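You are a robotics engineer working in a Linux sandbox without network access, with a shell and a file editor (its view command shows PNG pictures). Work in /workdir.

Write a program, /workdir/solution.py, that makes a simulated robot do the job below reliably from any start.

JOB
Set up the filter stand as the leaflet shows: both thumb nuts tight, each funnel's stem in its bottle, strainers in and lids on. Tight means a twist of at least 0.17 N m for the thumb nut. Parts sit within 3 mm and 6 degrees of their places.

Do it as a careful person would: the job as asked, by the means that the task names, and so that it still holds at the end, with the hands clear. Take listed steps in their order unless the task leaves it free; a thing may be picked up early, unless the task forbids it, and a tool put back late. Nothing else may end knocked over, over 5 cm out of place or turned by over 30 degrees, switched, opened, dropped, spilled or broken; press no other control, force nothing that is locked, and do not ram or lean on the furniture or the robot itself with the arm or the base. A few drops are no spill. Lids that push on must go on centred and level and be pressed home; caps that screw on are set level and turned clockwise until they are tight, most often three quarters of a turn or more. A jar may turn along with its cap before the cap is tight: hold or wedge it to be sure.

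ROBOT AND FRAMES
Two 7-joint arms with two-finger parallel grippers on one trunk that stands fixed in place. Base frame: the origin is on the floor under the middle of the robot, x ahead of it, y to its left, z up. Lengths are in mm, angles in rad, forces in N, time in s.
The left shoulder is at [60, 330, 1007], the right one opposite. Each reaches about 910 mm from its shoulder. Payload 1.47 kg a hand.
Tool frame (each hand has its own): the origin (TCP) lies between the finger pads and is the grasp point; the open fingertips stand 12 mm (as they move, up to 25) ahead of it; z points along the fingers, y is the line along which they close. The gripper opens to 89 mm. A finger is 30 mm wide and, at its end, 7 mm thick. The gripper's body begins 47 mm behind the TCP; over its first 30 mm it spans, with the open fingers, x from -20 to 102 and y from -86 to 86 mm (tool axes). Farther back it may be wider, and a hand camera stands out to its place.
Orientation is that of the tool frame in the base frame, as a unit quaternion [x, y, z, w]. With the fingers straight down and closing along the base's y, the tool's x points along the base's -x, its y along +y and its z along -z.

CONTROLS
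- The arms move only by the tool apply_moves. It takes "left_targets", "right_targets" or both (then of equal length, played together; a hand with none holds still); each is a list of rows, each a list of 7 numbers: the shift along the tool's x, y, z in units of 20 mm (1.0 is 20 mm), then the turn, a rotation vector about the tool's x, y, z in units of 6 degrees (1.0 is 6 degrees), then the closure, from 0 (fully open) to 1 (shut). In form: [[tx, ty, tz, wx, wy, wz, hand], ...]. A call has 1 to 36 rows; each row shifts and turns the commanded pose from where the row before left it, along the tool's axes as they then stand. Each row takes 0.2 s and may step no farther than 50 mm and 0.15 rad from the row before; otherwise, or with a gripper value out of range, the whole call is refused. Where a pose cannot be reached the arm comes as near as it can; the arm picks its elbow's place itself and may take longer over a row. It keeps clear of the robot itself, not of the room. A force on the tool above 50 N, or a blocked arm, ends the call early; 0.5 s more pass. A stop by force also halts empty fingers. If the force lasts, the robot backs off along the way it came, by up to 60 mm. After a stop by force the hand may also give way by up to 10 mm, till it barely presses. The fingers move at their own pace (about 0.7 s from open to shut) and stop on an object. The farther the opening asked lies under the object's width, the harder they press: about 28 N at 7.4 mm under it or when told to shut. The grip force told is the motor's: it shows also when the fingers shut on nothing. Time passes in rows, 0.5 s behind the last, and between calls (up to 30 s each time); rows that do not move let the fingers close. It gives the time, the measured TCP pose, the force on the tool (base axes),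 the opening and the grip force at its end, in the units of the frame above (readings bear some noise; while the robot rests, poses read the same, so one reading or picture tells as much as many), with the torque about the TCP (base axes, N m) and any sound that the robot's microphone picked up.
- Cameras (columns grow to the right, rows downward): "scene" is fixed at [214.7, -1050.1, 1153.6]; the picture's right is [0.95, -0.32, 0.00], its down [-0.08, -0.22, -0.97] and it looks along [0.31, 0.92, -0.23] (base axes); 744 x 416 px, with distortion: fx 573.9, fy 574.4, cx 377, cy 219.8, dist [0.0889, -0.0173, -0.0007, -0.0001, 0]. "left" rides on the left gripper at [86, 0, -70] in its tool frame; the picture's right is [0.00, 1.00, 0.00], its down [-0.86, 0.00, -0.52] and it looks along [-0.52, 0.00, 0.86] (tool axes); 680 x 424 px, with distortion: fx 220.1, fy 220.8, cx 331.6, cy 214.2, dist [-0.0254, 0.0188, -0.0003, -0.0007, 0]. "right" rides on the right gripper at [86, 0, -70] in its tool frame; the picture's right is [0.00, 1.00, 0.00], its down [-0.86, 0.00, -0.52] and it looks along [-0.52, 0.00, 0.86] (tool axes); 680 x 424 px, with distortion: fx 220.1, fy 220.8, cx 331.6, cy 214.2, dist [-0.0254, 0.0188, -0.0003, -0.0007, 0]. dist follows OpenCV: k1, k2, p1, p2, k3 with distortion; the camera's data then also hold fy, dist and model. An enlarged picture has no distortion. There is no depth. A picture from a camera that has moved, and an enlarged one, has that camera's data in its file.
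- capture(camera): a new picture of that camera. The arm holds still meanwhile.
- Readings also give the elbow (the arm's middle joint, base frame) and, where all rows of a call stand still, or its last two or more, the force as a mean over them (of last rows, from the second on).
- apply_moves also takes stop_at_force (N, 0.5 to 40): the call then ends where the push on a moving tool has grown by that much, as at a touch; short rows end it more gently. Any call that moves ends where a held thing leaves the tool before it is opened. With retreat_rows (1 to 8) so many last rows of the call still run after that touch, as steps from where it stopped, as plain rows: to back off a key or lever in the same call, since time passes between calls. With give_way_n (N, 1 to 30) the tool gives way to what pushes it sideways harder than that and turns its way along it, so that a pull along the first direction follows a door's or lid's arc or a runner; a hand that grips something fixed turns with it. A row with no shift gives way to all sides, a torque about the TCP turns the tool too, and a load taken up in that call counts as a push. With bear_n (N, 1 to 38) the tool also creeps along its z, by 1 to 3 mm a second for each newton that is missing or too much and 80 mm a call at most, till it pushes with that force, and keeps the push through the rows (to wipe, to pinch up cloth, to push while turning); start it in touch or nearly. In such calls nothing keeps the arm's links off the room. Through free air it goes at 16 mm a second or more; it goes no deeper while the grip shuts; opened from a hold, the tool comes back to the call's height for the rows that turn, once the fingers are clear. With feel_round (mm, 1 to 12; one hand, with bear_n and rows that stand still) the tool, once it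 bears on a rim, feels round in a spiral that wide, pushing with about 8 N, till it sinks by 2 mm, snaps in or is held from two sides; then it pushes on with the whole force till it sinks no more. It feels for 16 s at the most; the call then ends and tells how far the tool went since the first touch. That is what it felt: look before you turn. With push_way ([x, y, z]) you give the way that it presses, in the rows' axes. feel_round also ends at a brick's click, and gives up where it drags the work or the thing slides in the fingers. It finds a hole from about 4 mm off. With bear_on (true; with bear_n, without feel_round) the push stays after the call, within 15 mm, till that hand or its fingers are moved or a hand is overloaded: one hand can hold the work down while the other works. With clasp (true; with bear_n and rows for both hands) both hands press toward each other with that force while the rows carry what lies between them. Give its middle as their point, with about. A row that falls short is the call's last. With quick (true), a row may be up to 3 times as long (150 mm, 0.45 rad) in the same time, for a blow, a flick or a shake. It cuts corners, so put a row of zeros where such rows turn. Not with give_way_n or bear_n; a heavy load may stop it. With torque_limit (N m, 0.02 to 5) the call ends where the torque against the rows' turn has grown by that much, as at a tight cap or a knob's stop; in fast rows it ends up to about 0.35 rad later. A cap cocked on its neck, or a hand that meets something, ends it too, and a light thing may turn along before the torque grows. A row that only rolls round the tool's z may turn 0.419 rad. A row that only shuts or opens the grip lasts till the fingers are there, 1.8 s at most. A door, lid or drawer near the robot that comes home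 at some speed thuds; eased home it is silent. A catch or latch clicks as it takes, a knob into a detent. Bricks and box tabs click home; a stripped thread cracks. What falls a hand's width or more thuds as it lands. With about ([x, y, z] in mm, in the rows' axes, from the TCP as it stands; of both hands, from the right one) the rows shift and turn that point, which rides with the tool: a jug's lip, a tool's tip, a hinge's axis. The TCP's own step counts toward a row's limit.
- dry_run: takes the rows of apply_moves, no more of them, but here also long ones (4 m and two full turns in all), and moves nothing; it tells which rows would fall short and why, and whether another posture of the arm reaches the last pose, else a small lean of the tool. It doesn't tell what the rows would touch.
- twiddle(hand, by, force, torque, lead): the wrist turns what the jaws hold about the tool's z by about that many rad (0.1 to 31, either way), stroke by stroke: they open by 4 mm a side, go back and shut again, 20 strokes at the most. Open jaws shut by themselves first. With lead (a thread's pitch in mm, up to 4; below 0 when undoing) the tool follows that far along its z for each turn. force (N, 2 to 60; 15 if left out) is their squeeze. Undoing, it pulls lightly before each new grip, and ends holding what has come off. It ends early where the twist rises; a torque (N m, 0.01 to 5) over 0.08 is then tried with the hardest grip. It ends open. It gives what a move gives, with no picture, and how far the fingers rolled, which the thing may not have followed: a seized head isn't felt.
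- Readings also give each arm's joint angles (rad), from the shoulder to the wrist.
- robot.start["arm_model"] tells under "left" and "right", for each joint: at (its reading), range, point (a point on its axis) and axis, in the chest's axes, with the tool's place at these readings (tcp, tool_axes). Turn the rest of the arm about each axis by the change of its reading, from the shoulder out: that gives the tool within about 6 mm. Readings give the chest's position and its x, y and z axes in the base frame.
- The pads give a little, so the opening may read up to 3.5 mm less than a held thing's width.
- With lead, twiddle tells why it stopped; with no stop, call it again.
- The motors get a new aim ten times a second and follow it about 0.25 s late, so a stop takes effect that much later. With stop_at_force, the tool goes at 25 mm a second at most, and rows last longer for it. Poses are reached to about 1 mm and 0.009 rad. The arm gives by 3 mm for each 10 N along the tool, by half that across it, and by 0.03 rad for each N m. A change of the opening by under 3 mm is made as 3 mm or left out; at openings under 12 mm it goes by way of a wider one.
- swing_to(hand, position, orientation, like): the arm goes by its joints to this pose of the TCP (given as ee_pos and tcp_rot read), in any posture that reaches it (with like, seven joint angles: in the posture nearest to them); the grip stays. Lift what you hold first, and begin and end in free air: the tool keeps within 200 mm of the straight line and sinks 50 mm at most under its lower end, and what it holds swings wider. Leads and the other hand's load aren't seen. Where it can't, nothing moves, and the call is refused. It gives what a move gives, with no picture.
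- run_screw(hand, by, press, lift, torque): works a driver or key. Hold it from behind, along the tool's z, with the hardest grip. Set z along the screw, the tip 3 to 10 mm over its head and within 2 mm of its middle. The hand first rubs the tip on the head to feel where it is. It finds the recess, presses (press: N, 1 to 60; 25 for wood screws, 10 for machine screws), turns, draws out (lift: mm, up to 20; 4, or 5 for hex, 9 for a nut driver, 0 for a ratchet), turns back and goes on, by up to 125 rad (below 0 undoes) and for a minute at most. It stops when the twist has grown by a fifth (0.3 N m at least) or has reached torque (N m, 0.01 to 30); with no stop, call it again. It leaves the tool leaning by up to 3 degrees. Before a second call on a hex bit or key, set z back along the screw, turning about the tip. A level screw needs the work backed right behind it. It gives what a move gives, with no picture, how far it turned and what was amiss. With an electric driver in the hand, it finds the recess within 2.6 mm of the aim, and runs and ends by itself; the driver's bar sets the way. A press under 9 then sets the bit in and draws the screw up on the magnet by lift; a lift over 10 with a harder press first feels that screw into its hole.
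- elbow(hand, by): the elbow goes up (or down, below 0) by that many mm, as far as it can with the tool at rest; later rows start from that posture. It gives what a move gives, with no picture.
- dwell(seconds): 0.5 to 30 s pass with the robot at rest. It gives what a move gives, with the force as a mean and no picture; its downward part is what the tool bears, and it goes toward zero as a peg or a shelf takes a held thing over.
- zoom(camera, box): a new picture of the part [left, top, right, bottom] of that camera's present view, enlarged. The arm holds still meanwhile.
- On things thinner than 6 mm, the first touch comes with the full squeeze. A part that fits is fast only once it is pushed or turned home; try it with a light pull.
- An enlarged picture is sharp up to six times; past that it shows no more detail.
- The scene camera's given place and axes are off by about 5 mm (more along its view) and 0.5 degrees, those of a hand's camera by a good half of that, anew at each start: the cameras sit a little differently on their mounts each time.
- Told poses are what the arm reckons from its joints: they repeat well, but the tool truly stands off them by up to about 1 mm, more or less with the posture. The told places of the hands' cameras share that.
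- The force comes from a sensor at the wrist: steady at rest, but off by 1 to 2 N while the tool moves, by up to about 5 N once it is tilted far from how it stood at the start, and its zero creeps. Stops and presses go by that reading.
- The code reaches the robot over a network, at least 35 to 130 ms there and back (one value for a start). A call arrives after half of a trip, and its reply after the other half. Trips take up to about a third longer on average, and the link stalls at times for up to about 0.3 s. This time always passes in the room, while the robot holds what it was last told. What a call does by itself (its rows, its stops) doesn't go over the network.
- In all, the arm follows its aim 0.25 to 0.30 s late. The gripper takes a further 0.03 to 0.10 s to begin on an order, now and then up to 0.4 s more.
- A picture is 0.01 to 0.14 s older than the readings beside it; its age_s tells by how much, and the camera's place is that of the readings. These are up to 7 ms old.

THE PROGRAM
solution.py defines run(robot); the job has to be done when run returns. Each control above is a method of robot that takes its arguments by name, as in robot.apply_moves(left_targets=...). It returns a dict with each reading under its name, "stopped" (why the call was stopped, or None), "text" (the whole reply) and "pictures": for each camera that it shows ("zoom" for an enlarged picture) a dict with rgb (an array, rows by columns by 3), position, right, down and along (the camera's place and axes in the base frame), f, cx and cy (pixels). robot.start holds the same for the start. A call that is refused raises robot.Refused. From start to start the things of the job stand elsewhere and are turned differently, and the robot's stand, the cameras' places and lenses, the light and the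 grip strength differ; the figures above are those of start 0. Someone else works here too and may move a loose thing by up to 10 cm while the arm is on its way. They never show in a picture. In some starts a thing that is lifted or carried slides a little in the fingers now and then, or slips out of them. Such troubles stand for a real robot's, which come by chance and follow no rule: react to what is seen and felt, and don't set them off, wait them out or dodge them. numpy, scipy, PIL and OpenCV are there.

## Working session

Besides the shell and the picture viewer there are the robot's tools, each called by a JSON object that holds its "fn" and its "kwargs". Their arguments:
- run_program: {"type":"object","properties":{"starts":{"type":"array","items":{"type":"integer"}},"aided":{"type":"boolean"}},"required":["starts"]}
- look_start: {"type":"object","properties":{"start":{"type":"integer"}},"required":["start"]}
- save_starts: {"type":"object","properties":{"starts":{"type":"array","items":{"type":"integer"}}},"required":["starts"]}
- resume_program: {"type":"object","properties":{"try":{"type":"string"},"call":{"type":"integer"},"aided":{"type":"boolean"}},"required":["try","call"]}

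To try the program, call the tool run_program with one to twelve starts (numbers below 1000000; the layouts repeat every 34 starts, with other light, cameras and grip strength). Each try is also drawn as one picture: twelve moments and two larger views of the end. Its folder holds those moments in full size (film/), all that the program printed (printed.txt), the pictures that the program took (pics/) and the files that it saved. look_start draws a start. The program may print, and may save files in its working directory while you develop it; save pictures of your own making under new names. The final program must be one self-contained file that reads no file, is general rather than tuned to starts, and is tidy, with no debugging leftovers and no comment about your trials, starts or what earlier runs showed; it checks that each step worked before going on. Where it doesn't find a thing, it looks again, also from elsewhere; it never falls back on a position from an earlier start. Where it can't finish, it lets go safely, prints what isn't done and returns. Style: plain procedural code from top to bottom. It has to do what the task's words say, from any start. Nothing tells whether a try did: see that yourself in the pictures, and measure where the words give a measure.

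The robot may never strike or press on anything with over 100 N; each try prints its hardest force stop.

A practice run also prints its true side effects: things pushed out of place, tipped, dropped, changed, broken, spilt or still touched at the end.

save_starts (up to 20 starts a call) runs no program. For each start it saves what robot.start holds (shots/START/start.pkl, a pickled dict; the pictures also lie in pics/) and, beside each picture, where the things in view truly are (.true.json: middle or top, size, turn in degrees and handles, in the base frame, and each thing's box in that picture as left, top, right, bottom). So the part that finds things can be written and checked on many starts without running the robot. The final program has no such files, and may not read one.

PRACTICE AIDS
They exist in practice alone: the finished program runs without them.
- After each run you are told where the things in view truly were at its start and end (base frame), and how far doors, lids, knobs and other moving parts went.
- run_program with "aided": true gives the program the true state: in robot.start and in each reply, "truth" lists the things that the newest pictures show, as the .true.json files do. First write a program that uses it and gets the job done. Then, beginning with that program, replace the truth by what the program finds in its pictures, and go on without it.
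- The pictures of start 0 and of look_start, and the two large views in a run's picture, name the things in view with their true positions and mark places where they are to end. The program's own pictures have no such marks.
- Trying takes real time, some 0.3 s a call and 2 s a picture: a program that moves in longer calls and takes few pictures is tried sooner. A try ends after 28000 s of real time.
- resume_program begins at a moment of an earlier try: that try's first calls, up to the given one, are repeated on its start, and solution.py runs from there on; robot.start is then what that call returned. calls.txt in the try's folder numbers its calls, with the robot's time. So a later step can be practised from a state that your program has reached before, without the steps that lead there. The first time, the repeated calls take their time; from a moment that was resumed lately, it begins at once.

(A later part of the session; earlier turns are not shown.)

```bash
cd /workdir && cat src/40_arm.py src/60_look.py
```

```text
# ---------------------------------------------------------------- the arms

class Trouble(Exception):
    """A step did not work."""


state = SimpleNamespace()


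def call(control, **arguments):
    try:
        reply = getattr(state.robot, control)(**arguments)
    except state.robot.Refused as refusal:
        raise Trouble(f"{control} was refused ({refusal})") from refusal
    if "left_ee_pos" in reply:
        state.reading = reply
    return reply


def tool_of(hand):
    pose = frame(state.reading[hand + "_ee_pos"])
    pose[:3, :3] = Rotation.from_quat(state.reading[hand + "_tcp_rot"]).as_matrix()
    return pose


def width_of(hand):
    return state.reading[hand + "_gripper_width"]


def force_of(hand):
    return np.array(state.reading[hand + "_force"])


def twist_of(hand):
    return state.reading[hand + "_torque"][2]


def joints_of(hand):
    return np.array(state.reading[hand + "_joint angles"])


def tool_pose(position, heading, tilt=0.0):
    """Fingers down, the camera on the side of the heading, and the fingers leaning that way by tilt."""
    return frame(position, (0, 0, heading)) @ np.diag([1.0, -1.0, -1.0, 1.0]) @ frame(turn=(0, tilt, 0))


def heading_of(tool):
    return np.arctan2(tool[0, 1], -tool[1, 1])


def shoulder(hand):
    return state.chest + state.model[hand]["point"][0]


def bearing(hand, point):
    x, y, _ = point - shoulder(hand)
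    return np.arctan2(y, x)


def forward(hand, joints):
    """The tool's pose, the joints' axes and a point on each."""
    model = state.model[hand]
    axes, points = np.array(model["axis"]), np.array(model["point"])
    turns = Rotation.from_rotvec(axes * (joints - model["at"])[:, None]).as_matrix()
    turn, shift = np.eye(3), state.chest
    for i in range(7):
        own_shift = points[i] - turns[i] @ points[i]
        axes[i], points[i] = turn @ axes[i], turn @ points[i] + shift
        turn, shift = turn @ turns[i], shift + turn @ own_shift
    pose = np.eye(4)
    pose[:3, :3], pose[:3, 3] = turn @ np.array(model["tool_axes"]).T, turn @ model["tcp"] + shift
    return pose, axes, points


def follow(hand, joints, goal, rounds=2, twist=None):
    """Joint angles for a pose by least change, as the arm finds them, or with the upper arm rolled to twist."""
    for _ in range(rounds):
        pose, axes, points = forward(hand, joints)
        effect = np.vstack([np.cross(axes, pose[:3, 3] - points).T / 300, axes.T])
        error = np.r_[(goal[:3, 3] - pose[:3, 3]) / 300, turn_of(goal @ inverse(pose))]
        if twist is not None:
            effect, error = np.vstack([effect, np.eye(7)[2]]), np.r_[error, twist - joints[2]]
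        step = effect.T @ np.linalg.solve(effect @ effect.T + 1e-4 * np.eye(len(error)), error)
        joints = joints + step / max(1.0, abs(step).max() / 0.4)
    return joints


def postures_along(hand, joints, poses):
    return list(itertools.accumulate(poses, functools.partial(follow, hand), initial=joints))


def posture(hand, goal):
    """The wanted joint angles at a pose: the elbow up, and the left one off the side wall."""
    mirror = -1 if hand == "left" else 1
    azimuth = bearing(hand, goal[:3, 3])
    seed = np.array([mirror * azimuth, 0.4, 0, 1.5, 0, 1.0, -mirror * wrap(heading_of(goal) - azimuth)])
    level = follow(hand, seed, goal, 10, twist=0.0)
    return follow(hand, level, goal, 3, twist=-np.clip(level[1], -0.5, 0.5) if hand == "left" else 0.0)


def supple(hand, joints):
    """Whether the joints are inside their ranges and the wrist is away from its singular posture."""
    low, high = np.array(state.model[hand]["range"]).T
    return ((joints > low + 0.1) & (joints < high - 0.1)).all() and abs(joints[4]) < 1.7 and joints[5] > 0.17


def comfortable(hand, joints, goal):
    """Whether these joint angles reach the pose with room to move."""
    off = inverse(goal) @ forward(hand, joints)[0]
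    return norm(off[:3, 3]) < 3 and norm(turn_of(off)) < 0.02 and 0.47 < joints[3] < 2.9 and supple(hand, joints)


def stretch(hand, tool):
    """How far the wrist is from the shoulder; the arm spans 635 at the most."""
    way = tool[:3, 3] - 247 * tool[:3, 2] - shoulder(hand)
    along = way @ tool[:3, 2]
    return np.hypot(along, norm(way - along * tool[:3, 2]) - 76)


def within_reach(hand, tool, limit=625.0):
    """The pose, drawn level toward the shoulder as far as the arm's length asks."""
    for _ in range(4):
        azimuth = bearing(hand, tool[:3, 3])
        excess = max(0.0, stretch(hand, tool) - limit)
        tool = shifted(tool, -excess * np.array([np.cos(azimuth), np.sin(azimuth), 0]))
    return tool


def between(hand, start, goal, step=40.0, turn=0.14, wrist=None):
    """Poses from start to goal; from its last joint's angle on, the wrist rolls the way that its range allows."""
    azimuths = [bearing(hand, pose[:3, 3]) for pose in (start, goal)]
    rolls = [wrap(heading_of(pose) - azimuth) for pose, azimuth in zip((start, goal), azimuths)]
    if wrist is not None:
        wrist *= 1 if hand == "left" else -1
        rolls[0] = wrist + wrap(rolls[0] - wrist)
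    headings = np.add(azimuths, rolls)
    if abs(wrap(headings[1] - headings[0])) < 0.2:
        headings[1] = headings[0] + wrap(headings[1] - headings[0])
    leans = [inverse(tool_pose(pose[:3, 3], heading)) @ pose for pose, heading in zip((start, goal), headings)]
    change, roll = turn_of(inverse(leans[0]) @ leans[1]), headings[1] - headings[0]
    shift = goal[:3, 3] - start[:3, 3]
    count = int(np.ceil(max(norm(shift) / step, np.hypot(roll, norm(change)) / turn, 1)))
    return [tool_pose(start[:3, 3] + t * shift, headings[0] + t * roll) @ leans[0] @ frame(turn=t * change)
            for t in np.arange(1, count + 1) / count]


def rows_for(start, poses, closure):
    steps = [inverse(a) @ b for a, b in zip([start] + poses, poses)]
    return [[*map(float, step[:3, 3] / 20), *map(float, turn_of(step) / (6 * DEG)), closure] for step in steps]


def steps_to(start, goal, step):
    """Poses along the straight line from start to the position of goal."""
    shift = (goal - start)[:3, 3]
    count = int(np.ceil(norm(shift) / step - 0.01))
    return [shifted(start, shift * (i + 1) / count) for i in range(count)]


def check_hold(hand):
    part = state.held[hand]
    if part and width_of(hand) < part.grip.width - 5.5:
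        part.pose, part.lost, state.held[hand] = tool_of(hand) @ part.in_hand, True, None
        raise Trouble(f"the {part.kind} is out of the fingers")


def drive(hand, poses, **options):
    """Moves through the poses; tells why the move was stopped, or None.

    Rows go on from the commanded pose, of which state.aim keeps track.
    """
    rows = rows_for(state.aim[hand], poses, state.closure[hand])
    size = int(np.ceil(len(rows) / np.ceil(len(rows) / 36)))
    for i in range(0, len(rows), size):
        stopped = call("apply_moves", **{hand + "_targets": rows[i:i + size]}, **options)["stopped"]
        if stopped:
            break
    off = inverse(poses[-1]) @ tool_of(hand)
    share = 1.0 if stopped or norm(off[:3, 3]) > 7 else 0.0 if options else 0.4
    state.aim[hand] = poses[-1] @ frame(share * off[:3, 3], share * turn_of(off))
    check_hold(hand)
    return stopped


def glide(hand, poses, **options):
    """Moves through poses at which nothing should be met."""
    if drive(hand, poses + poses[-1:], **options) or norm(force_of(hand)) > 14:
        raise Trouble(f"the {hand} hand met something")
    if norm((tool_of(hand) - poses[-1])[:3, 3]) > 15:
        raise Trouble(f"the {hand} hand did not get there")


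def slide(hand, goal, step=30.0, **options):
    """Moves straight to a pose near by."""
    glide(hand, between(hand, state.aim[hand], goal, step, 0.1), **options)


def settle(hand, goal, point=(0, 0, 15), tolerance=0.5):
    """Moves to a pose near by and corrects until a point that rides with the tool is right above its place."""
    for _ in range(3):
        slide(hand, goal)
        if norm((carry(goal, point) - carry(tool_of(hand), point))[:2]) < tolerance:
            break


def closure_for(width):
    return float(np.clip(1 - width / 88.8, 0, 1))


def set_opening(hand, *widths):
    """Takes the fingers through these openings, a row for each."""
    state.closure[hand] = closure_for(widths[-1])
    call("apply_moves", **{hand + "_targets": [[0.0] * 6 + [closure_for(width)] for width in widths]})


def swing(hand, joints):
    """Takes the arm by its joints to these angles; where that is refused, by rows along the same way."""
    start = joints_of(hand)
    pieces = int((abs(joints - start) / np.r_[[0.9] * 6, 1.5]).max()) + 1
    for last, stop in itertools.pairwise(np.linspace(start, joints, pieces + 1)):
        pose = forward(hand, stop)[0]
        try:
            stopped = call("swing_to", hand=hand, position=pose[:3, 3].tolist(), like=stop.tolist(),
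                           orientation=Rotation.from_matrix(pose[:3, :3]).as_quat().tolist())["stopped"]
        except Trouble:
            stopped = drive(hand, [forward(hand, angles)[0] for angles in np.linspace(last, stop, 36)])
        state.aim[hand] = tool_of(hand)
        check_hold(hand)
        if stopped:
            raise Trouble(f"the {hand} arm met something")

# ---------------------------------------------------------------- looking

# The share of its outline that has to lie on edges of an enlarged picture for a part to count as seen.
SEEN = 0.24


def hand_view(hand, picture):
    view = make_view(picture, state.correction[hand], width=width_of(hand))
    view.hand, view.tool = hand, view.told @ inverse(state.mount[hand])
    return view


def zoom(hand, box):
    return hand_view(hand, call("zoom", camera=hand, box=[int(value) for value in box])["pictures"]["zoom"])


def close_up(hand, points, margin=8.0):
    """An enlarged picture that takes in the points."""
    lens = state.lens[hand]
    lens.pose = tool_of(hand) @ state.mount[hand] @ state.correction[hand]
    pixels, depth = project(lens, points)
    size = np.array(lens.rgb.shape[1::-1], float)
    pixels = np.clip(pixels[depth > 10] if (depth > 10).any() else size[None] / 2, 0, size)
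    border = margin * lens.fx / max(depth.min(), 80)
    half = size * np.clip(((np.ptp(pixels, axis=0) / 2 + border) / size).max(), 1 / 11, 0.5)
    middle = np.clip((pixels.min(axis=0) + pixels.max(axis=0)) / 2, half, size - half)
    return zoom(hand, (*(middle - half), *(middle + half)))


def look_at(hand, kind, pose, margin=8.0):
    return close_up(hand, carry(pose, part_points(kind)), margin)


def calibrate(hand):
    """Finds how the hand's camera truly sits from its view of the open fingers; tells whether they showed well."""
    state.correction[hand] = np.eye(4)
    edges = FINGER_EDGES.reshape(-1, 3)
    views = [close_up(hand, carry(tool_of(hand), edges * (1, side, 1)), 6) for side in (-1, 1)]
    tool, camera = views[0].tool, views[0].told
    for view in views:
        view.tool = None
    seen, score, _ = fit("fingers", tool, views, free(4, 4, 9, 0, 0.5, 0.5, camera), pivot=carry(tool, (0, 0, 10)),
                         spacing=0.7)
    state.correction[hand] = inverse(camera) @ tool @ inverse(seen) @ camera
    return score > 0.6


def refit(item, view, freedoms, pivot=None, falls=()):
    """Brings a thing's pose up to date; tells whether it shows.

    More freedom, or a pose lower by one of the falls, is taken only where it fits clearly better.
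    """
    others = [other for other in state.things if other is not item and not other.lost]
    needed, best = SEEN, None
    for fall, freedom in [(0, freedom) for freedom in freedoms] + [(fall, freedoms[-1]) for fall in falls]:
        pose, score, wary = fit(item.kind, shifted(item.pose, -fall * UP), [view], freedom, others, pivot,
                                spacing=1.0 if item.kind in ("nut", "post") else 2.0)
        if not on_twin(item.kind, pose, others):
            best = pose if score > needed and (item.placed or wary > SEEN / 2) else best
            needed = max(needed, 1.15 * score, SEEN + 0.08)
    if best is not None:
        move_to(item, best)
    return best is not None
```

```bash
cd /workdir && cat src/50_plan.py
```

```text
# ---------------------------------------------------------------- keeping clear of things

def thing(kind, pose):
    """A thing on the table: where it is, where it was first found, and where it stood when it was last taken."""
    return SimpleNamespace(kind=kind, pose=pose, home=pose, stood=pose, placed=kind == "base", lost=False, tight=False,
                           cornered=False, failed=[])


def all_of(kind):
    return [item for item in state.things if item.kind == kind]


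def move_to(item, pose):
    """Gives a thing a new pose; the base and the parts in place on it move as one."""
    if item.kind == "base" and pose[:3, 0] @ item.pose[:3, 0] < 0:
        pose = pose @ frame(turn=np.pi * UP)
    change = pose @ inverse(item.pose)
    for other in [other for other in state.things if other.placed] if item.placed else [item]:
        other.pose = change @ other.pose


def box_points(low, high, spacing):
    axes = [np.linspace(a, b, int(np.ceil((b - a) / spacing)) + 1) for a, b in zip(low, high)]
    points = np.stack(np.meshgrid(*axes), axis=-1).reshape(-1, 3)
    return points[((points == low) | (points == high)).any(axis=1)]


def hand_points(width):
    return points_of_hand(round(width))


@functools.cache
def points_of_hand(width):
    return np.vstack([box_points(low, high, 8 if high[2] > -30 else 14) for low, high in hand_boxes(width)])


def fingertips(width):
    return [(x, side * (width / 2 + out), tip_reach(width)) for x in (-15, 0, 15) for side in (-1, 1) for out in (0, 8)]


@functools.cache
def part_points(kind):
    points = []
    for body in SHAPES[kind]:
        for z in np.linspace(body.z[0], body.z[-1], int((body.z[-1] - body.z[0]) / 12) + 2) if body.solid else ():
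            a, b = np.interp(z, body.z, body.a), np.interp(z, body.z, body.b)
            angle = np.arange(12) * np.pi / 6
            points.append(np.c_[a * np.cos(angle), a * np.sin(angle), z + 0 * angle] if body.round
                          else box_points(np.array([-a, -b, z]), np.array([a, b, z]), 12))
    return np.vstack(points)


def gap_to(item, points):
    """The least distance from the points to a thing, its holes taken as filled."""
    x, y, z = carry(inverse(item.pose), points).T
    gap = np.inf
    for body in SHAPES[item.kind]:
        if body.solid:
            a, b = np.interp(z, body.z, body.a), np.interp(z, body.z, body.b)
            side = np.hypot(x, y) - a if body.round else np.maximum(abs(x) - a, abs(y) - b)
            beyond = np.maximum(body.z[0] - z, z - body.z[-1])
            gaps = np.where((side > 0) & (beyond > 0), np.hypot(side, beyond), np.maximum(side, beyond))
            gap = min(gap, gaps.min())
    return gap


def clearance(points, items):
    low, high = points.min(axis=0) - 170, points.max(axis=0) + 170
    near = [item for item in items if ((item.pose[:2, 3] > low[:2]) & (item.pose[:2, 3] < high[:2])).all()]
    points = points[points[:, 2] < TABLE + 280]
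    return min([gap_to(item, points) for item in near if len(points)] + [100.0])


def gap_to_twin(kind, points, items):
    return clearance(points, [item for item in items if item.kind == kind])


def on_twin(kind, pose, items):
    """Whether a part at this pose would have its lower half in the other part of its kind."""
    return gap_to_twin(kind, carry(pose, np.array_split(part_points(kind), 2)[0]), items) < -4


def on_plan(plan, points):
    """What a plan of the table holds under the points."""
    return sample(plan, (points[None, :, :2] - CORNER) / CELL)[0]


def room_clearance(points):
    """The gap to the side wall and to the leaflet, with 15 mm in hand."""
    return min(state.wall - points[:, 1].max(), gap_to(state.leaflet, points) - 15)


def gaps_at(hand, joints, points, items):
    """In a posture, the gaps from the hand's points to the things, from the arm to them, and from both to the room."""
    tool, axes, pivots = forward(hand, joints)
    wrist, elbow, points = pivots[5], pivots[3], carry(tool, points)
    forearm = axes[4] * np.sign(axes[4] @ (elbow - wrist))
    balls = np.vstack([wrist + np.outer((-50, 0, 50), axes[5]), wrist + np.outer((70, 140, 210), forearm),
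                       carry(tool, [(0, 0, -247), (0, 0, -200)])])
    return np.array([clearance(points, items), min(clearance(balls, items), balls[:, 2].min() - TABLE) - 50,
                     min(room_clearance(points), room_clearance(balls) - 50, state.wall - 135 - elbow[1])])


def crossings(hand, start, over, last):
    """Ways across from one posture to another, each as (stops of a swing or None for a straight move, postures).

    The left arm's last way bows out from the side wall.
    """
    straight = postures_along(hand, start, over)
    if abs(straight[-1] - last).max() < 0.45 and all(supple(hand, joints) for joints in straight[1:]):
        yield None, straight
    for count, bow in [(1, 0), (2, 0), (3, 0)] + [(3, -100)] * (hand == "left"):
        stops = [posture(hand, shifted(over[len(over) * i // count], (0, bow, 0))) for i in range(1, count)] + [last]
        if all(supple(hand, joints) for joints in stops[:-1]):
            yield stops, np.vstack([np.linspace(a, b, 2 + 16 // count) for a, b in zip([start] + stops, stops)])


def route(hand, goal):
    """The lowest way to a pose that keeps clear of everything: the poses up, over and down, and a swing's stops."""
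    start, held = state.aim[hand], state.held[hand]
    points = np.vstack([hand_points(width)[::3] for width in (width_of(hand), 88.8 * (1 - state.closure[hand]))])
    if held:
        points = np.vstack([hand_points(width_of(hand))[::3], carry(held.in_hand, part_points(held.kind))])
    items = [item for item in state.things if item is not held]
    now, wanted = follow(hand, joints_of(hand), start), posture(hand, goal)
    needed = [np.minimum((16, 10, 10), gaps_at(hand, joints, points, items) - 2) for joints in (now, wanted)]
    short = norm(goal[:2, 3] - start[:2, 3]) < 30 and norm(turn_of(inverse(start) @ goal)) < 0.3
    level = TABLE + (120 if state.surveyed else 230)
    drop = max(pose[2, 3] - carry(pose, points)[:, 2].min() for pose in (start, goal))
    limit = max(628, stretch(hand, start), stretch(hand, goal))
    best = (-np.inf,)
    for height in (min(start[2, 3], goal[2, 3]) if short else level + drop) + np.arange(0, 240, 20):
        tops = [within_reach(hand, shifted(pose, max(0, height - pose[2, 3]) * UP), limit) for pose in (start, goal)]
        up, down = steps_to(start, tops[0], 30), steps_to(tops[1], goal, 30)
        rise, fall = postures_along(hand, now, up), postures_along(hand, wanted, steps_to(goal, tops[1], 30))
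        over = [within_reach(hand, pose, limit) for pose in between(hand, *tops, 30, wrist=rise[-1][6])]
        ends = min((gaps_at(hand, joints, points, items) - least).min()
                   for leg, least in zip((rise, fall), needed) for joints in leg)
        for stops, postures in crossings(hand, rise[-1], over, fall[-1]):
            near = short and not stops
            least = np.maximum(np.minimum(*needed), (-np.inf if near else 20, -np.inf, -np.inf))
            sag = 0 if near else min(carry(forward(hand, joints)[0], points)[:, 2].min() for joints in postures) - level
            margin = min(ends, sag + 10, *((gaps_at(hand, q, points, items) - least).min() for q in postures))
            if margin >= 0:
                return up, over, down, stops
            if margin > best[0] + 1:
                best = margin, up, over, down, stops
    if best[0] < -20:
        raise Trouble(f"no clear way for the {hand} hand")
    return best[1:]


def travel(hand, goal):
    """Takes a hand to a pose in free air, with the other hand out of the way."""
    other = HANDS[1 - HANDS.index(hand)]
    if state.busy == other:
        park(other)
    state.busy = hand
    up, over, down, stops = route(hand, goal)
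    if not stops:
        return glide(hand, up + over + down)
    glide(hand, [state.aim[hand]] + up)
    for stop in stops:
        swing(hand, stop)
    return glide(hand, over[-1:] + down)


def park(hand):
    travel(hand, tool_pose((480, 300, 1400), 0, 70 * DEG) if hand == "left" else tool_pose((420, -470, 1100), 0))
    state.busy = None


# ---------------------------------------------------------------- choosing a grip

# Ways to hold a part: the width there, the lowest and the highest place for the fingertips, and how far they may
# reach past its axis where it lies. All but the first serve only to shift or turn a part that has toppled.
Grip = collections.namedtuple("Grip", "width low high room")
GRIPS = {"bottle": [Grip(48, 38, 62, 22), Grip(48, 4, 20, 22), Grip(22.6, 79.5, 90.5, 20)],
         "post": [Grip(14, 108, 130, 5.5), Grip(14, 60, 80, 5.5), Grip(14, 5, 35, 5.5)],
         "bridge": [Grip(58, 1.5, 10.5, 0)], "nut": [Grip(24, 1.5, 11.5, 10)],
         "funnel": [Grip(54, 69.5, 80.5, 25), Grip(7.2, 5, 28, 6)], "strainer": [Grip(54, 41.8, 49.5, 25)],
         "lid": [Grip(14, 13.5, 25, 5), Grip(54, 1.5, 22, 15)]}

# How far a part goes down from where it enters until it sits.
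ENTRY = {"bottle": 6, "post": 18, "bridge": 23.5, "nut": 11.5, "funnel": 68, "strainer": 40, "lid": 6}

# The thread's pitch, and half of the turn that the hand gives a nut in one stroke.
PITCH, STROKE = 1.25, 45 * DEG

# For a change of grip on the table: the lean (degrees) at which a part may be let go, and at which it then rests.
RELEASES = {"bottle": ((0, 0), (90, 90)), "post": ((90, 90),), "bridge": ((0, 0),), "nut": ((0, 0), (25, 0), (90, 90)),
            "funnel": ((70.5, 70.5), (100, 70.5), (180, 180)), "strainer": ((58, 58), (95, 58), (180, 180)),
            "lid": ((0, 0), (30, 0), (55, 0), (138.5, 138.5))}


def resting(kind, x, y, z, lean, yaw):
    """The pose of a part whose top leans toward yaw, with its middle over x, y and its lowest point at z."""
    pose = frame(turn=yaw * UP) @ frame(turn=(0, lean, 0)) @ frame((0, 0, -height_of(kind) / 2))
    return shifted(pose, (x, y, z - carry(pose, part_points(kind))[:, 2].min()))


def toppled(part):
    return lean_of(part.pose) > 25 * DEG


@functools.cache
def grip_on(kind, grip, heading, tilt, along, lying):
    """The tool's pose in the frame of a part that it holds at a tilt from its axis; None if the palm is in the way.

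    The more the hand is tilted, the farther the leading corner of its fingertips reaches past the axis.
    """
    width, low, high, room = grip
    slant, side, flipped = np.arcsin(abs(np.sin(tilt))), -1 if tilt < 0 else 1, abs(tilt) > np.pi / 2
    past = min(8, slant / (3 * DEG) - 15, room - 30 * np.cos(slant) if lying and slant > 0.9 else np.inf)
    tool = (frame(turn=heading * UP) @ tool_pose((side * past + along, 0, high if flipped else low), 0, tilt)
            @ frame((15 * (-side if flipped else side), 0, -tip_reach(width))))
    body = np.vstack([box_points(*box, 4) for box in hand_boxes(width)[[0, 2, 3]]])
    return tool if gap_to(thing(kind, np.eye(4)), carry(tool, body)) > 3 else None


def lifted(tool, rise):
    """The pose drawn up, square to the line along which the fingers close."""
    way = UP - tool[2, 1] * tool[:3, 1]
    return shifted(tool, rise * way / way[2])


def rise_over(part, tool):
    """How far the hand goes up from its grip until the fingertips are level with the part's top."""
    return carry(part.pose, part_points(part.kind))[:, 2].max() - carry(tool, fingertips(part.grip.width))[:, 2].min()


def draw_out(part):
    """How far a part has to go straight up to be free of what it stands in."""
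    foot = part.pose[None, :3, 3] + UP
    holders = [item for item in state.things if item is not part and gap_to(item, foot) < 3]
    return max([0] + [item.pose[2, 3] + height_of(item.kind) - part.pose[2, 3] for item in holders]) + 18


def grip_cost(hand, tool, width, opening, lift, items):
    """How awkward it is to work at this pose and up to lift above it; inf where it can't be done."""
    if tool[2, 2] > -np.cos(60 * DEG) or abs(tool[2, 1]) > 0.55:
        return np.inf
    roll = abs(wrap(heading_of(tool) - bearing(hand, tool[:3, 3])))
    reach = max(stretch(hand, tool), stretch(hand, shifted(tool, lift * UP)))
    if roll > 150 * DEG or reach > 633:
        return np.inf
    points, tips = carry(tool, hand_points(opening)), carry(tool, fingertips(width))
    room = room_clearance(points)
    if room < -15 or min(points[:, 2].min(), tips[:, 2].min(), TABLE + clearance(tips, items)) < TABLE - 1.5:
        return np.inf
    on_rest = (on_plan(state.bridge_rest, points) * (points[:, 2] < TABLE + 15)).any() and tips[:, 2].min() < TABLE + 10
    points = np.vstack([carry(lifted(tool, 2), hand_points(opening)),
                        carry(lifted(tool, 25), hand_points(opening))[points[:, 2] < tool[2, 3] + 70]])
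    bridge = [item for item in items if item.kind == "bridge" and item.placed]
    gap = clearance(points, [item for item in items if not (item.kind == "bridge" and item.placed)])
    if min(gap, clearance(points, bridge)) < 0.5:
        return np.inf
    blind = clearance(carry(tool, np.linspace((86, 0, -70), (20, 0, 10), 8)), items) < 12
    return (20 / (gap + 1) + max(0, 25 - room) / 8 + max(0, reach - 600) / 15 + (roll / (150 * DEG)) ** 2 * 0.7 + blind
            + np.arccos(min(1.0, -tool[2, 2])) / (24 * DEG) + 4 * abs(tool[2, 1]) + 8 * on_rest)


def fits_round(kind, pose, tool, points):
    """Whether the hand's points pass a part on their way down to this pose of the tool."""
    swept = np.vstack([carry(lifted(tool, rise), points) for rise in (0, 8, 16, 24)])
    return gap_to(thing(kind, pose), swept) > 1


def arm_fits(hand, tool, points, items):
    """Whether the arm reaches a pose with room to move, clear of the things and of the room."""
    joints = posture(hand, tool)
    return comfortable(hand, joints, tool) and (gaps_at(hand, joints, points, items)[1:] > (5, -15)).all()


def grips_at(part, pose, choices, task):
    """For each choice (hand, grip, tilt, along) that can "take", "rest" or "seat" a part at a pose: (cost, tool)."""
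    kind, grips = part.kind, {}
    items = [item for item in state.things if item is not part]
    margin, rise = (16, draw_out(part)) if task == "take" else (9, ENTRY[kind] + 6 if task == "seat" else 28)
    strokes = kind == "nut" and task == "seat"
    step = {"post": 90, "bridge": 180, "nut": 30}.get(kind, 5 if task == "take" and not toppled(part) else 15)
    for hand, grip, tilt, along in choices:
        headings = np.arange(0, 360, step) * DEG
        if strokes:
            headings = bearing(hand, pose[:3, 3]) - yaw_of(pose) + STROKE * np.array([1, 0, -1])
        holds = [grip_on(kind, grip, heading, tilt, along, toppled(part)) for heading in headings]
        tools = [pose @ hold for hold in holds if hold is not None]
        options = [(grip_cost(hand, tool, grip.width, grip.width + margin, rise, items), tool) for tool in tools]
        options = [(max(options, key=first)[0], tools[0])] if strokes and tools else sorted(options, key=first)
        points = hand_points(grip.width + margin)
        between_pads = box_points(np.array([-15, 0, -25]), np.array([15, 0, 0]), 5) + tip_reach(grip.width) * UP
        for cost, tool in options[:12]:
            if (cost < np.inf and gap_to_twin(kind, carry(tool, between_pads), items) > 2
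                    and fits_round(kind, pose, tool, points) and arm_fits(hand, tool, points, items)):
                grips[hand, grip, tilt, along] = cost + abs(along) / 40 + 3 * GRIPS[kind].index(grip), tool
                break
    return grips


def best_pair(part, picks, places):
    """The cheapest choice that works at both ends, as (cost, choice, tool's pose at the one end and at the other)."""
    pairs = [(picks[choice][0] + places[choice][0] + 3 * part.failed.count(choice), choice, picks[choice][1],
              places[choice][1]) for choice in picks if choice in places]
    return min(pairs, key=first, default=(np.inf,))


def rests_for(part):
    """Poses on bare table at which a part may be let go, each with the pose that it then takes; near ones first."""
    kind, room = part.kind, cv2.distanceTransform(state.bare.astype(np.uint8), cv2.DIST_L2, 5) * CELL
    items = [item for item in state.things if item is not part]
    spots = itertools.product(np.arange(360, state.leaflet.pose[0, 3] - 200, 40), np.arange(-360, state.wall - 80, 40))
    for x, y in sorted(spots, key=lambda spot: norm(spot - part.pose[:2, 3])):
        for leans in RELEASES[kind][:None if toppled(part) else 1]:
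            for yaw in np.arange(0, 360, 30 if leans[0] or kind == "bridge" else 360) * DEG:
                poses = [resting(kind, x, y, TABLE, lean * DEG, yaw) for lean in leans]
                points = carry(poses[1], part_points(kind))
                if on_plan(room, points).min() > 20 and clearance(points, items) > 25:
                    yield poses


def plan_move(part, seat):
    """The best move of a part: to its seat or, where no one grip does that, to a rest on the table on the way there.

    Gives the choice of grip, the tool's poses at both ends, and the pose at that rest or None.
    """
    grips = GRIPS[part.kind][:None if toppled(part) else 1]
    tilts = np.arange(-176, 180, 8) if toppled(part) else np.arange(0, 60, 8)
    alongs = (0, -20, 20, -40, 40) if part.kind == "bridge" else (0,)
    choices = list(itertools.product(HANDS, grips, tilts * DEG, alongs))
    upright_choices = [choice for choice in choices if choice[1] == grips[0]]
    places = grips_at(part, part.pose if seat is None else seat, upright_choices, "seat")
    picks = places if seat is None else grips_at(part, part.pose, choices, "take")
    best = *best_pair(part, picks, places), None
    rests = rests_for(part) if picks and places and best[0] == np.inf else ()
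    for number, (release, rest) in enumerate(rests):
        cost, *move = best_pair(part, picks, grips_at(part, release, picks, "rest"))
        if cost < best[0]:
            cost += min(30, best_pair(part, grips_at(part, rest, places, "take"), places)[0])
            best = (cost, *move, rest) if cost < best[0] else best
        if best[0] < min(picks.values(), key=first)[0] + 6 + number / 8:
            break
    part.cornered = best[0] == np.inf
    if part.cornered:
        raise Trouble(f"no grip reaches the {part.kind} and its place")
    return best[1:]


def pushes_for(part, items):
    """Level shifts that take a part toward open table in easy reach, the best first."""
    points, middle = carry(part.pose, part_points(part.kind)), middle_of(part.kind, part.pose)
    options = []
    for way in np.arange(0, 360, 15) * DEG:
        shift = 50 * np.array([np.cos(way), np.sin(way), 0])
        end = (middle + shift)[:2]
        outside = end - np.clip(end, (state.front + 80, -300), (620, state.wall - 110))
        gaps = [clearance(points + share * shift, items) for share in (0, 0.3, 0.6, 1)]
        if min(gaps) > min(gaps[0], 0) - 2 and (outside[0] > -40 or shift[0] > 0):
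            options.append((norm(outside) - min(gaps[-1], 60), shift))
    return [shift for _, shift in sorted(options, key=first)]


def plan_push(part):
    """How shut fingers can push a cornered part free: the hand, and the tool's poses at both ends."""
    items, points = [item for item in state.things if item is not part], hand_points(0)
    middle = middle_of(part.kind, part.pose)
    heights = (3, 29) if middle[2] > TABLE + 20 else (3,)
    for shift in pushes_for(part, items):
        options = []
        for heading, tilt, height in itertools.product(range(0, 360, 15), range(0, 50, 8), heights):
            tool = tool_pose(middle, heading * DEG, tilt * DEG)
            tips = carry(tool, fingertips(0))
            tool = shifted(tool, (*(middle - tips.mean(axis=0))[:2], TABLE + height - tips[:, 2].min()))
            while not fits_round(part.kind, part.pose, shifted(tool, shift / 25), points):
                tool = shifted(tool, -shift / 12)
            for hand in HANDS:
                cost = sum(grip_cost(hand, shifted(tool, t * shift), 0, 0, 30, items) for t in (0, 0.5, 1))
                options.append((cost + height / 10, hand, tool, shifted(tool, shift)))
        for cost, hand, *ends in sorted(options, key=first):
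            if cost < np.inf and all(arm_fits(hand, end, points, items) for end in ends):
                return hand, *ends
    raise Trouble(f"the {part.kind} cannot be pushed free")
```

```bash
cd /workdir && cat src/65_find.py src/70_survey.py
```

```text
# ---------------------------------------------------------------- finding the parts

# The plan of the table: the x and y of its corner, its cells' size, and its columns (along x) and rows.
CORNER, CELL, CELLS = np.array([270.0, -520.0]), 1.5, (420, 770)

# Colours as (green / the table's green, red / green, blue / green).
COLOURS = {"base": (0.5, 0.8, 1.22), "rack": (0.8, 1.2, 0.76), "bridge": (1.15, 1.0, 0.98), "lid": (0.32, 2.8, 0.98),
           "bottle": (0.44, 1.42, 0.66), "funnel": (0.62, 0.95, 1.0), "strainer": (0.32, 0.96, 1.02),
           "nut": (0.38, 1.0, 1.0)}

# The heights above the table at which a part may stand, the height and radii of its ring, and where its colour is.
RINGS = {"lid": ((0,), 9.5, (27,), 18), "bottle": ((0,), 92, (10.5,), 15), "funnel": ((0, 10), 82, (27, 24.6), 9),
         "strainer": ((0, 38), 51, (27, 23.3), 9), "nut": ((26, 0), 13, (12.2,), 8),
         "bridge": ((0, 5, 10), 12, (24,), 27)}


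def tint_of(view):
    """The picture's log colours against the table's, and a fourth channel that is 0 where the gripper is."""
    if view.tint is None:
        pixels = view.rgb[::6, ::6].reshape(-1, 3).astype(np.float32) + 3
        light = pixels.mean(axis=1)
        table = (np.ptp(pixels, axis=1) < 0.22 * light) & (light > np.percentile(light, 35))
        tint = np.log((view.rgb.astype(np.float32) + 3) / np.median(pixels[table] if table.any() else pixels, axis=0))
        rows, columns = np.mgrid[4:tint.shape[0]:8, 4:tint.shape[1]:8]
        rays = np.stack([(columns - view.cx) / view.fx, (rows - view.cy) / view.fy, np.ones(rows.shape)], axis=-1)
        clear = in_sight(view, carry(view.pose, 400 * rays.reshape(-1, 3))) | (rows.ravel() < 8)
        clear = cv2.resize(clear.reshape(rows.shape).astype(np.float32), tint.shape[1::-1]) > 0.99
        view.tint = np.dstack([tint, clear]).astype(np.float32)
    return view.tint


def from_above(views, z):
    """The level at height z as the pictures show it: its mean colour, and the edges on which they agree."""
    colour, edges = np.zeros((*CELLS[::-1], 3), np.float32), np.zeros(CELLS[::-1], np.complex64)
    count = np.zeros(CELLS[::-1], np.float32)
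    level = np.array([[CELL, 0, CORNER[0]], [0, CELL, CORNER[1]], [0, 0, z], [0, 0, 1]])
    for view in views:
        plan = cv2.warpPerspective(tint_of(view), pinhole(view) @ level, CELLS,
                                   flags=cv2.INTER_LINEAR | cv2.WARP_INVERSE_MAP)
        seen = cv2.erode((plan[..., 3] > 0.99).astype(np.uint8), np.ones((3, 3)))
        left, top, width, height = cv2.boundingRect(seen)
        if width and height:
            part = np.s_[top:top + height, left:left + width]
            plan, seen = plan[part][..., :3], seen[part]
            slope = cv2.Scharr(plan, cv2.CV_32F, 1, 0) + 1j * cv2.Scharr(plan, cv2.CV_32F, 0, 1)
            doubled = (slope ** 2).sum(axis=2)
            edges[part] += seen * doubled / (abs(doubled) + 2.0)
            colour[part] += seen[..., None] * plan
            count[part] += seen
    return colour / np.maximum(count, 1)[..., None], edges / (count + 0.3)


def likeness(kind, colour):
    """From 0 to 1, how near log colours are to a part's own."""
    red, green, blue = np.moveaxis(colour, -1, 0)
    off = (np.stack([green, red - green, blue - green], axis=-1) - np.log(COLOURS[kind]).astype(np.float32))
    return np.exp(-0.5 * norm(off / np.float32((0.3, 0.3 if kind == "lid" else 0.11, 0.15))) ** 2)


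def along_ring(image, radius, edges=False):
    """For each cell, the mean of a plan along a ring round it, or how well its edges follow that ring."""
    steps = np.arange(-int(radius / CELL) - 3, int(radius / CELL) + 4) * CELL
    spot = steps[None] + 1j * steps[:, None]
    ring = np.exp(-0.5 * (abs(spot) - radius) ** 2)
    ring /= ring.sum()
    if not edges:
        return cv2.filter2D(image, -1, ring)
    ring = ring * np.exp(2j * np.angle(spot))
    return cv2.filter2D(image.real.copy(), -1, ring.real) + cv2.filter2D(image.imag.copy(), -1, ring.imag)


def ring_spots(kind, views):
    """Poses at which the pictures show a part's ring in its colour, the clearest first."""
    feet, height, radii, tinted = RINGS[kind]
    spots = []
    for foot in feet:
        colour, edges = from_above(views, TABLE + foot + height)
        score = (np.mean([along_ring(edges, radius, edges=True) for radius in radii], axis=0)
                 * np.sqrt(np.maximum(along_ring(likeness(kind, colour), tinted), 0)))
        if kind in ("funnel", "strainer"):
            score *= 1 - along_ring(likeness("rack", colour), 25.5)
        for row, column in zip(*np.nonzero((score == ndimage.maximum_filter(score, 15)) & (score > 0.08))):
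            spots.append((score[row, column], upright(*(CORNER + CELL * np.array([column, row])), TABLE + foot)))
    return sorted(spots, key=lambda spot: -spot[0])


def patch_spots(kind, views):
    """Poses that the large patches of a part's colour give, the largest first."""
    colour, _ = from_above(views, TABLE + height_of(kind))
    mask = cv2.morphologyEx((likeness(kind, colour) > 0.35).astype(np.uint8), cv2.MORPH_OPEN, np.ones((5, 5)))
    full = 4 * SHAPES[kind][0].a[0] * SHAPES[kind][0].b[0] / CELL ** 2
    spots = []
    for contour in cv2.findContours(mask, cv2.RETR_EXTERNAL, cv2.CHAIN_APPROX_SIMPLE)[0]:
        middle, (length, width), angle = cv2.minAreaRect(contour)
        if length * width > 0.45 * full:
            yaw = (angle + 90 * (length < width)) * DEG
            spots.append((min(length * width / full, 1), upright(*(CORNER + CELL * np.array(middle)), TABLE, yaw)))
    return sorted(spots, key=lambda spot: -spot[0])


def bridge_spots(views):
    """Poses that pairs of rings give which lie as far apart as the bridge's holes."""
    spots = []
    for (one, a), (other, b) in itertools.combinations(ring_spots("bridge", views)[:30], 2):
        x, y, z = (a - b)[:3, 3]
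        if abs(np.hypot(x, y) - 2 * BOTTLE_X) < 5 and abs(z) < 6:
            spots.append((np.sqrt(one * other), upright(*(a + b)[:3, 3] / 2, np.arctan2(y, x))))
    return sorted(spots, key=lambda spot: -spot[0])


def best_views(kind, pose, views, count=3):
    """The pictures that show a part at this pose most nearly whole and from above."""
    points = carry(pose, part_points(kind))
    ranks = [in_sight(view, points).mean() - norm((view.pose - pose)[:2, 3]) / 2000 for view in views]
    return [views[i] for i in np.argsort(ranks)[::-1][:count] if ranks[i] > 0.4]


def find(kind, views, count, known):
    """Up to so many parts of a kind that the pictures show apart from the known things, the surest first."""
    if kind in ("base", "rack"):
        spots, freedom = patch_spots(kind, views), free(25, 25, yaw=6)
    elif kind == "bridge":
        spots, freedom = bridge_spots(views), None
    else:
        spots, freedom = ring_spots(kind, views), free(3, 3)
    solid = [item for item in known if item.kind not in ("rack", "block")]
    for rack in (item for item in known if item.kind == "rack" and kind in ("funnel", "strainer")):
        spots = [(clearness, pose) for clearness, pose in spots
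                 if (gap_to(rack, pose[None, :3, 3] * (1, 1, 0) + (TABLE + 40) * UP) < 0) == (pose[2, 3] > TABLE)]
    found, tried = [], []
    for clearness, pose in spots:
        top = carry(pose, [(0, 0, height_of(kind))])
        taken = any(gap_to(item, top * (1, 1, 0) + item.pose[2, 3] * UP + 0.9 * height_of(item.kind) * UP) < 5
                    for item in solid)
        again = any(norm((pose - other)[:3, 3]) < 8 for other in tried)
        if taken or again or len(tried) >= count + 4 or (found and clearness < 0.3 * spots[0][0]):
            continue
        tried.append(pose)
        ways = free(4, 4, 6, 18, 5, 3, pose) if freedom is None else freedom
        pose, score, _ = fit(kind, pose, best_views(kind, pose, views), ways, solid, spacing=3.0)
        if score > SURE[kind]:
            found.append((score * np.sqrt(clearness), thing(kind, pose)))
    parts = []
    for _, part in sorted(found, key=lambda pair: -pair[0]):
        if all(norm((part.pose - other.pose)[:2, 3]) > 22 for other in parts):
            parts.append(part)
    return parts[:count]


def find_posts(nuts, views):
    """The block and its posts, which stand in a row beside the two nuts."""
    x, y, _ = (nuts[0].pose - nuts[-1].pose)[:3, 3] if nuts else (0, 0, 0)
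    options = []
    for yaw in np.arctan2(y, x) + np.array([0, np.pi]) if abs(np.hypot(x, y) - 60) < 5 else ():
        block = upright(*(nuts[0].pose + nuts[1].pose)[:2, 3] / 2, TABLE, yaw) @ frame((0, 25, 0))
        for nut in nuts:
            nut.pose = upright(*nut.pose[:3, 3], yaw)
        poses = [block @ frame((side * 30, 22, 6)) for side in (-1, 1)]
        fits = [fit("post", pose, best_views("post", pose, views), free(2, 2), spacing=3.0) for pose in poses]
        posts = [thing("post", pose) for pose, score, _ in fits if score > SURE["post"]]
        options.append((sum(score for _, score, _ in fits), [thing("block", block)] + posts))
    return max(options, key=lambda option: option[0])[1] if options else []


def find_borders(bare):
    """From the plan of the bare table: the x of its front edge, the y of the side wall, and the leaflet.

    The leaflet's foot is the long straight border behind the parts.
    """
    front, wall = (bare.mean(axis=0) > 0.2).argmax(), np.flatnonzero(bare.mean(axis=1) > 0.3)[-1]
    border = ndimage.correlate1d(bare.astype(np.float32), (1, 0, 0, 0, -1), axis=1, mode="nearest")
    border[:, :front + int(320 / CELL)] = 0
    tent, options = SHAPES["leaflet"][0], []
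    for yaw in np.arange(-18, 19) * DEG:
        ends = carry(upright(50, 150, 0, yaw), np.outer((-1, 1), (0, tent.b[0] / CELL, 0)))
        line = cv2.line(np.zeros((301, 101), np.float32), *np.rint(ends[:, :2]).astype(int).tolist(), 1)
        _, score, _, cell = cv2.minMaxLoc(cv2.filter2D(border, -1, line, borderType=cv2.BORDER_CONSTANT))
        options.append((score, upright(*(CORNER + CELL * np.array(cell)), TABLE, yaw)))
    leaflet = thing("leaflet", max(options, key=first)[1] @ frame((tent.a[0], 0, 0)))
    return *(CORNER + CELL * np.array([front, wall - 3])), leaflet


# The share of its outline that has to lie on edges for a part to count as seen.
SURE = {"base": 0.25, "rack": 0.2, "bridge": 0.22, "lid": 0.25, "bottle": 0.22, "funnel": 0.15, "strainer": 0.15,
        "nut": 0.28, "post": 0.2}

# ---------------------------------------------------------------- looking over the table

LOOKOUTS = (("left", 420, 100), ("left", 630, 120), ("left", 630, 320), ("left", 420, 320),
            ("right", 420, -130), ("right", 630, -90), ("right", 630, -310), ("right", 420, -330))
COUNTS = {"base": 1, "rack": 1, "bridge": 1, "lid": 2, "bottle": 2, "strainer": 2, "funnel": 2, "nut": 2, "post": 2}

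# The leans (degrees) at which a part may come to rest; a post may lean against anything.
LEANS = {"base": (), "bridge": (), "bottle": (0, 90), "post": range(0, 110, 10), "nut": (0, 90), "lid": (0, 138.5),
         "funnel": (0, 70.5, 180), "strainer": (0, 58, 69, 180)}


def go_over(hand, x, y):
    spot = np.array([x, y, 1060.0])
    state.closure[hand] = 0.0
    travel(hand, tool_pose(spot, 0.5 * bearing(hand, spot), 28 * DEG))


def look_down(hand, x, y, again=False):
    """Two pictures of the table under a lookout; looking again, from a little aside."""
    go_over(hand, x + 50 * again, y - 40 * again)
    if hand not in state.calibrated and calibrate(hand):
        state.calibrated.add(hand)
    return [zoom(hand, (170, top, 510, top + 212)) for top in (10, 110)]


def without(view, items):
    """The picture with these things and the leaflet blotted out."""
    tint, mask = tint_of(view).copy(), np.ones(view.rgb.shape[:2], np.uint8)
    for item in (*items, state.leaflet):
        points = carry(item.pose, part_points(item.kind))
        pixels, depth = project(view, points[points[:, 2] > TABLE - 5])
        if (depth > 30).any():
            hull = cv2.convexHull(pixels[depth > 30].astype(np.int32))
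            cv2.polylines(cv2.fillPoly(mask, [hull], 0), [hull], True, 0, 7)
    tint[..., 3] *= mask
    return SimpleNamespace(**{**vars(view), "tint": tint})


def without_edges(view, items):
    """The picture with the straight edges of these things taken out."""
    mask = np.ones(view.rgb.shape[:2], np.float32)
    for item in items:
        box = SHAPES[item.kind][0]
        corners = np.array(list(itertools.product((-box.a[0], box.a[0]), (-box.b[0], box.b[0]), box.z)))
        pixels, depth = project(view, carry(item.pose, corners))
        for ends in map(list, itertools.combinations(range(8), 2)):
            if np.count_nonzero(np.subtract(*corners[ends])) == 1 and depth[ends].min() > 30:
                cv2.line(mask, *pixels[ends].astype(int).tolist(), 0, int(4 * view.fx / depth[ends].mean()) + 2)
    return SimpleNamespace(**{**vars(view), "mask": mask})


def survey():
    """Finds the stand's parts and what holds them, and maps the rest of the table."""
    views = []
    for again in (False, True):
        for lookout in LOOKOUTS:
            views += look_down(*lookout, again)
        for view in views:
            view.pose = view.told @ state.correction[view.hand]
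        things = []
        for kind in COUNTS:
            nuts = [item for item in things if item.kind == "nut"]
            things += find_posts(nuts, views) if kind == "post" else find(kind, views, COUNTS[kind], things)
        missing = [kind for kind in COUNTS for _ in range(COUNTS[kind] - sum(item.kind == kind for item in things))]
        if not missing and len(state.calibrated) == 2:
            break
    colour, edges = from_above(views, TABLE)
    areas, _ = ndimage.label((abs(edges) < 0.3) & (colour != 0).any(axis=2) & (colour.min(axis=2) > -0.6))
    state.bare = areas == np.bincount(areas[areas > 0]).argmax()
    state.front, state.wall, state.leaflet = find_borders(state.bare)
    views = [without(view, things) for view in views]
    state.old_edges = np.max([abs(from_above([view], TABLE + 10)[1]) for view in views], axis=0)
    wood = likeness("rack", from_above(views, TABLE + 10)[0]) > 0.35
    state.bridge_rest = ndimage.binary_dilation(ndimage.binary_opening(wood), iterations=3).astype(np.uint8)
    state.things, state.surveyed = things, True
    for kind in missing:
        if kind != "rack":
            state.things.append(thing(kind, upright(500, 0, 0)))
            if not search_for(state.things[-1]):
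                raise Trouble("a part is missing")


def new_spots(kind, views, known, old_edges):
    """The x and y of places where the pictures show edges that were not there before, the likeliest first."""
    colour, edges = from_above([without(view, known) for view in views], TABLE + 10)
    new = cv2.GaussianBlur(np.maximum(abs(edges) - cv2.dilate(old_edges, np.ones((5, 5))), 0), (0, 0), 15 / CELL)
    if kind in COLOURS:
        new *= 0.4 + cv2.GaussianBlur(likeness(kind, colour), (0, 0), 10 / CELL)
    cells = np.argwhere((new == ndimage.maximum_filter(new, 31)) & (new > 0.01))
    return [CORNER + CELL * cell[::-1] for cell in sorted(cells, key=lambda cell: -new[tuple(cell)])]


def edge_map(view, known, blur):
    """A picture's edges outside the known parts, each as the cosine and sine of twice its slope's direction."""
    du, dv, grain = slopes_of(view)
    doubled = ((du + 1j * dv) ** 2).sum(axis=2)
    straight = [item for item in known if item.kind in ("base", "rack", "block", "post")]
    others = [item for item in known if item.kind in ENTRY and item.kind != "post"]
    doubled *= without_edges(view, straight).mask * without(view, others).tint[..., 3] / (abs(doubled) + 4 * grain ** 2)
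    return cv2.GaussianBlur(np.dstack([doubled.real, doubled.imag]).astype(np.float32), (0, 0), blur)


def sweep(kind, spot, ground, views, known):
    """For each lean at which a part may rest, the poses near a spot that lay its outline best on edges."""
    reach = max(30 + height_of(kind) / 4, 0.6 * height_of(kind))
    steps = np.arange(-reach, reach, 3)
    shifts = np.stack(np.meshgrid(steps, steps, 0), axis=-1).reshape(-1, 3)
    maps = [edge_map(view, known, 1.3 * view.fx / norm(view.pose[:3, 3] - (*spot, ground))) for view in views]
    for lean in LEANS[kind]:
        options = []
        for yaw in np.arange(0, 360, 6 if kind == "post" else 12 if lean % 180 else 360) * DEG:
            pose, scores = resting(kind, *spot, ground, lean * DEG, yaw), 0
            for view, edges in zip(views, maps):
                points, ways = outline(kind, carry(inverse(pose), view.pose[:3, 3]), 4.0)
                pixels, ahead = (project(view, carry(pose, points + t * ways))[0] for t in (0, 0.1))
                across = -np.exp(2j * np.angle((ahead - pixels) @ (1, 1j)))
                lens = pinhole(view)
                rays = (carry(lens @ pose, points).T[:, None].astype(np.float32)
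                        + (lens[:, :3] @ shifts.T)[..., None].astype(np.float32))
                found = cv2.remap(edges, rays[0] / rays[2], rays[1] / rays[2], cv2.INTER_NEAREST)
                scores = scores + found.reshape(len(shifts), -1) @ across.astype(np.complex64).view(np.float32) / len(points)
            options.append((scores.max(), shifted(pose, shifts[scores.argmax()])))
        yield from (pose for _, pose in sorted(options, key=first)[-3:])


def loose_freedoms(kind, pose):
    """How a part that is not held may be off from where it was seen: first as it usually is, then at the worst."""
    if kind == "base":
        return [free(6, 6, yaw=3)]
    if kind == "bridge":
        return [free(4, 4, 2, 3, 2, 1.5, pose), free(10, 10, 4, 10, 3, 8, pose)]
    if kind == "post" and lean_of(pose) > 15 * DEG:
        level_edge = upright(0, 0, 0, np.arctan2(pose[1, 2], pose[0, 2]))
        return [free(5, 5, yaw=5), free(9, 9, 4, 0, 9, 8, level_edge)]
    yaw = 8 if 25 * DEG < lean_of(pose) < 155 * DEG else 2 * (kind == "post")
    return [free(5, 5, yaw=yaw), np.vstack([free(9, 9, 4), free(roll=9, pitch=9, yaw=4 * (kind == "post"), axes=pose)])]


def in_its_colour(kind, pose, views, known):
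    """Whether the pictures show a part's colour where it would lie at this pose."""
    points = 0.8 * carry(pose, part_points(kind)) + 0.2 * middle_of(kind, pose)
    colours = np.vstack([sample(tint_of(view), project(view, points[None])[0])[0, in_sight(view, points, known), :3]
                         for view in views])
    return kind not in COLOURS or (len(colours) > 0 and likeness(kind, np.median(colours, axis=0)) > 0.03)


def best_fit(kind, trials, views, known):
    """The score and the pose of the best fit at which a part can be, of those from each (pose, freedom)."""
    matches = [(0.0, None)]
    for pose, freedom in trials:
        pose, _, score = fit(kind, pose, views, freedom, known, middle_of(kind, pose))
        points = carry(pose, part_points(kind))
        if (points[:, 2].min() > TABLE - 10 and gap_to(state.leaflet, points) > -14
                and not on_twin(kind, pose, known) and in_its_colour(kind, pose, views, known)):
            matches.append((score, pose))
    return max(matches, key=first)


def best_match(kind, spot, guesses, views, known):
    """The score and the pose of what fits the pictures best: a guess, or a part that has come to rest near a spot."""
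    boxes = [item for item in known if item.kind in ("base", "rack", "block")]
    grounds = [TABLE] + [TABLE + height_of(box.kind) for box in boxes if gap_to(box, np.array([[*spot, TABLE]])) < 10]
    views = [without_edges(view, boxes) for view in views]
    match = best_fit(kind, [(pose, ways) for pose in guesses for ways in loose_freedoms(kind, pose)], views, known)
    if match[0] > 0.45:
        return match
    trials = [(pose, loose_freedoms(kind, pose)[1 if kind == "post" else 0])
              for ground in grounds for pose in sweep(kind, spot, ground, views, known)]
    return max(match, best_fit(kind, trials, views, known), key=first)


def look_closely(part, spot, guesses, known):
    """Looks from two sides, for a post from three, whether a lost part lies at a spot.

    A first match may cover only some of the part, so a second one is sought round it.
    After failed grips the match has to be better.
    """
    hand, (x, y) = "left" if spot[1] > 0 else "right", np.clip(spot - (80, 0), (420, -280), (660, 250))
    views, reach = [], np.ptp(part_points(part.kind), axis=0).max() / 2
    for lookout in [(x, y - 70), (x, y + 70)] + [(x + np.copysign(110, 540 - x), y)] * (part.kind == "post"):
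        go_over(hand, *lookout)
        views.append(close_up(hand, np.array([[*spot, TABLE], [*spot, TABLE + 90]]), 45 + reach))
    near = [pose for pose in guesses if norm(middle_of(part.kind, pose)[:2] - spot) < 50]
    score, pose = best_match(part.kind, spot, near, views, known)
    if score > 0.1:
        second = best_match(part.kind, middle_of(part.kind, pose)[:2], [pose], views, known)
        score, pose = max((score, pose), second, key=first)
    found = score > (0.16 if part.kind in ("strainer", "post") else 0.21) + 0.01 * len(part.failed)
    if found:
        move_to(part, pose)
    return found


def search_for(part, guesses=()):
    """Seeks a part where it was last, then where the lookouts show anything new; tells whether it was found."""
    known = [item for item in state.things if item is not part and not item.lost]
    guesses, last = [part.pose, part.stood, *guesses], middle_of(part.kind, part.pose)[:2]
    lookouts = sorted(LOOKOUTS, key=lambda lookout: norm(lookout[1:] - last + (80, 0)))
    views, tried, spots = [], [], [last]
    for group, again in (([], False), (lookouts[:2], False), (lookouts[2:], False), (lookouts, True)):
        for lookout in group:
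            views += look_down(*lookout, again)
        if views:
            found = [item.pose for item in find(part.kind, views, 1, known)] if part.kind in COLOURS else []
            fresh = [spot for spot in new_spots(part.kind, views, known, state.old_edges * (not again))
                     if all(norm(spot - other) > 25 for other in tried)]
            guesses, spots = guesses + found, [pose[:2, 3] for pose in found] + fresh
        for spot in spots[:1 + len(group)]:
            tried.append(spot)
            if look_closely(part, spot, guesses, known):
                part.lost = False
                return True
    print(f"A {part.kind} is not found.")
    return False
```

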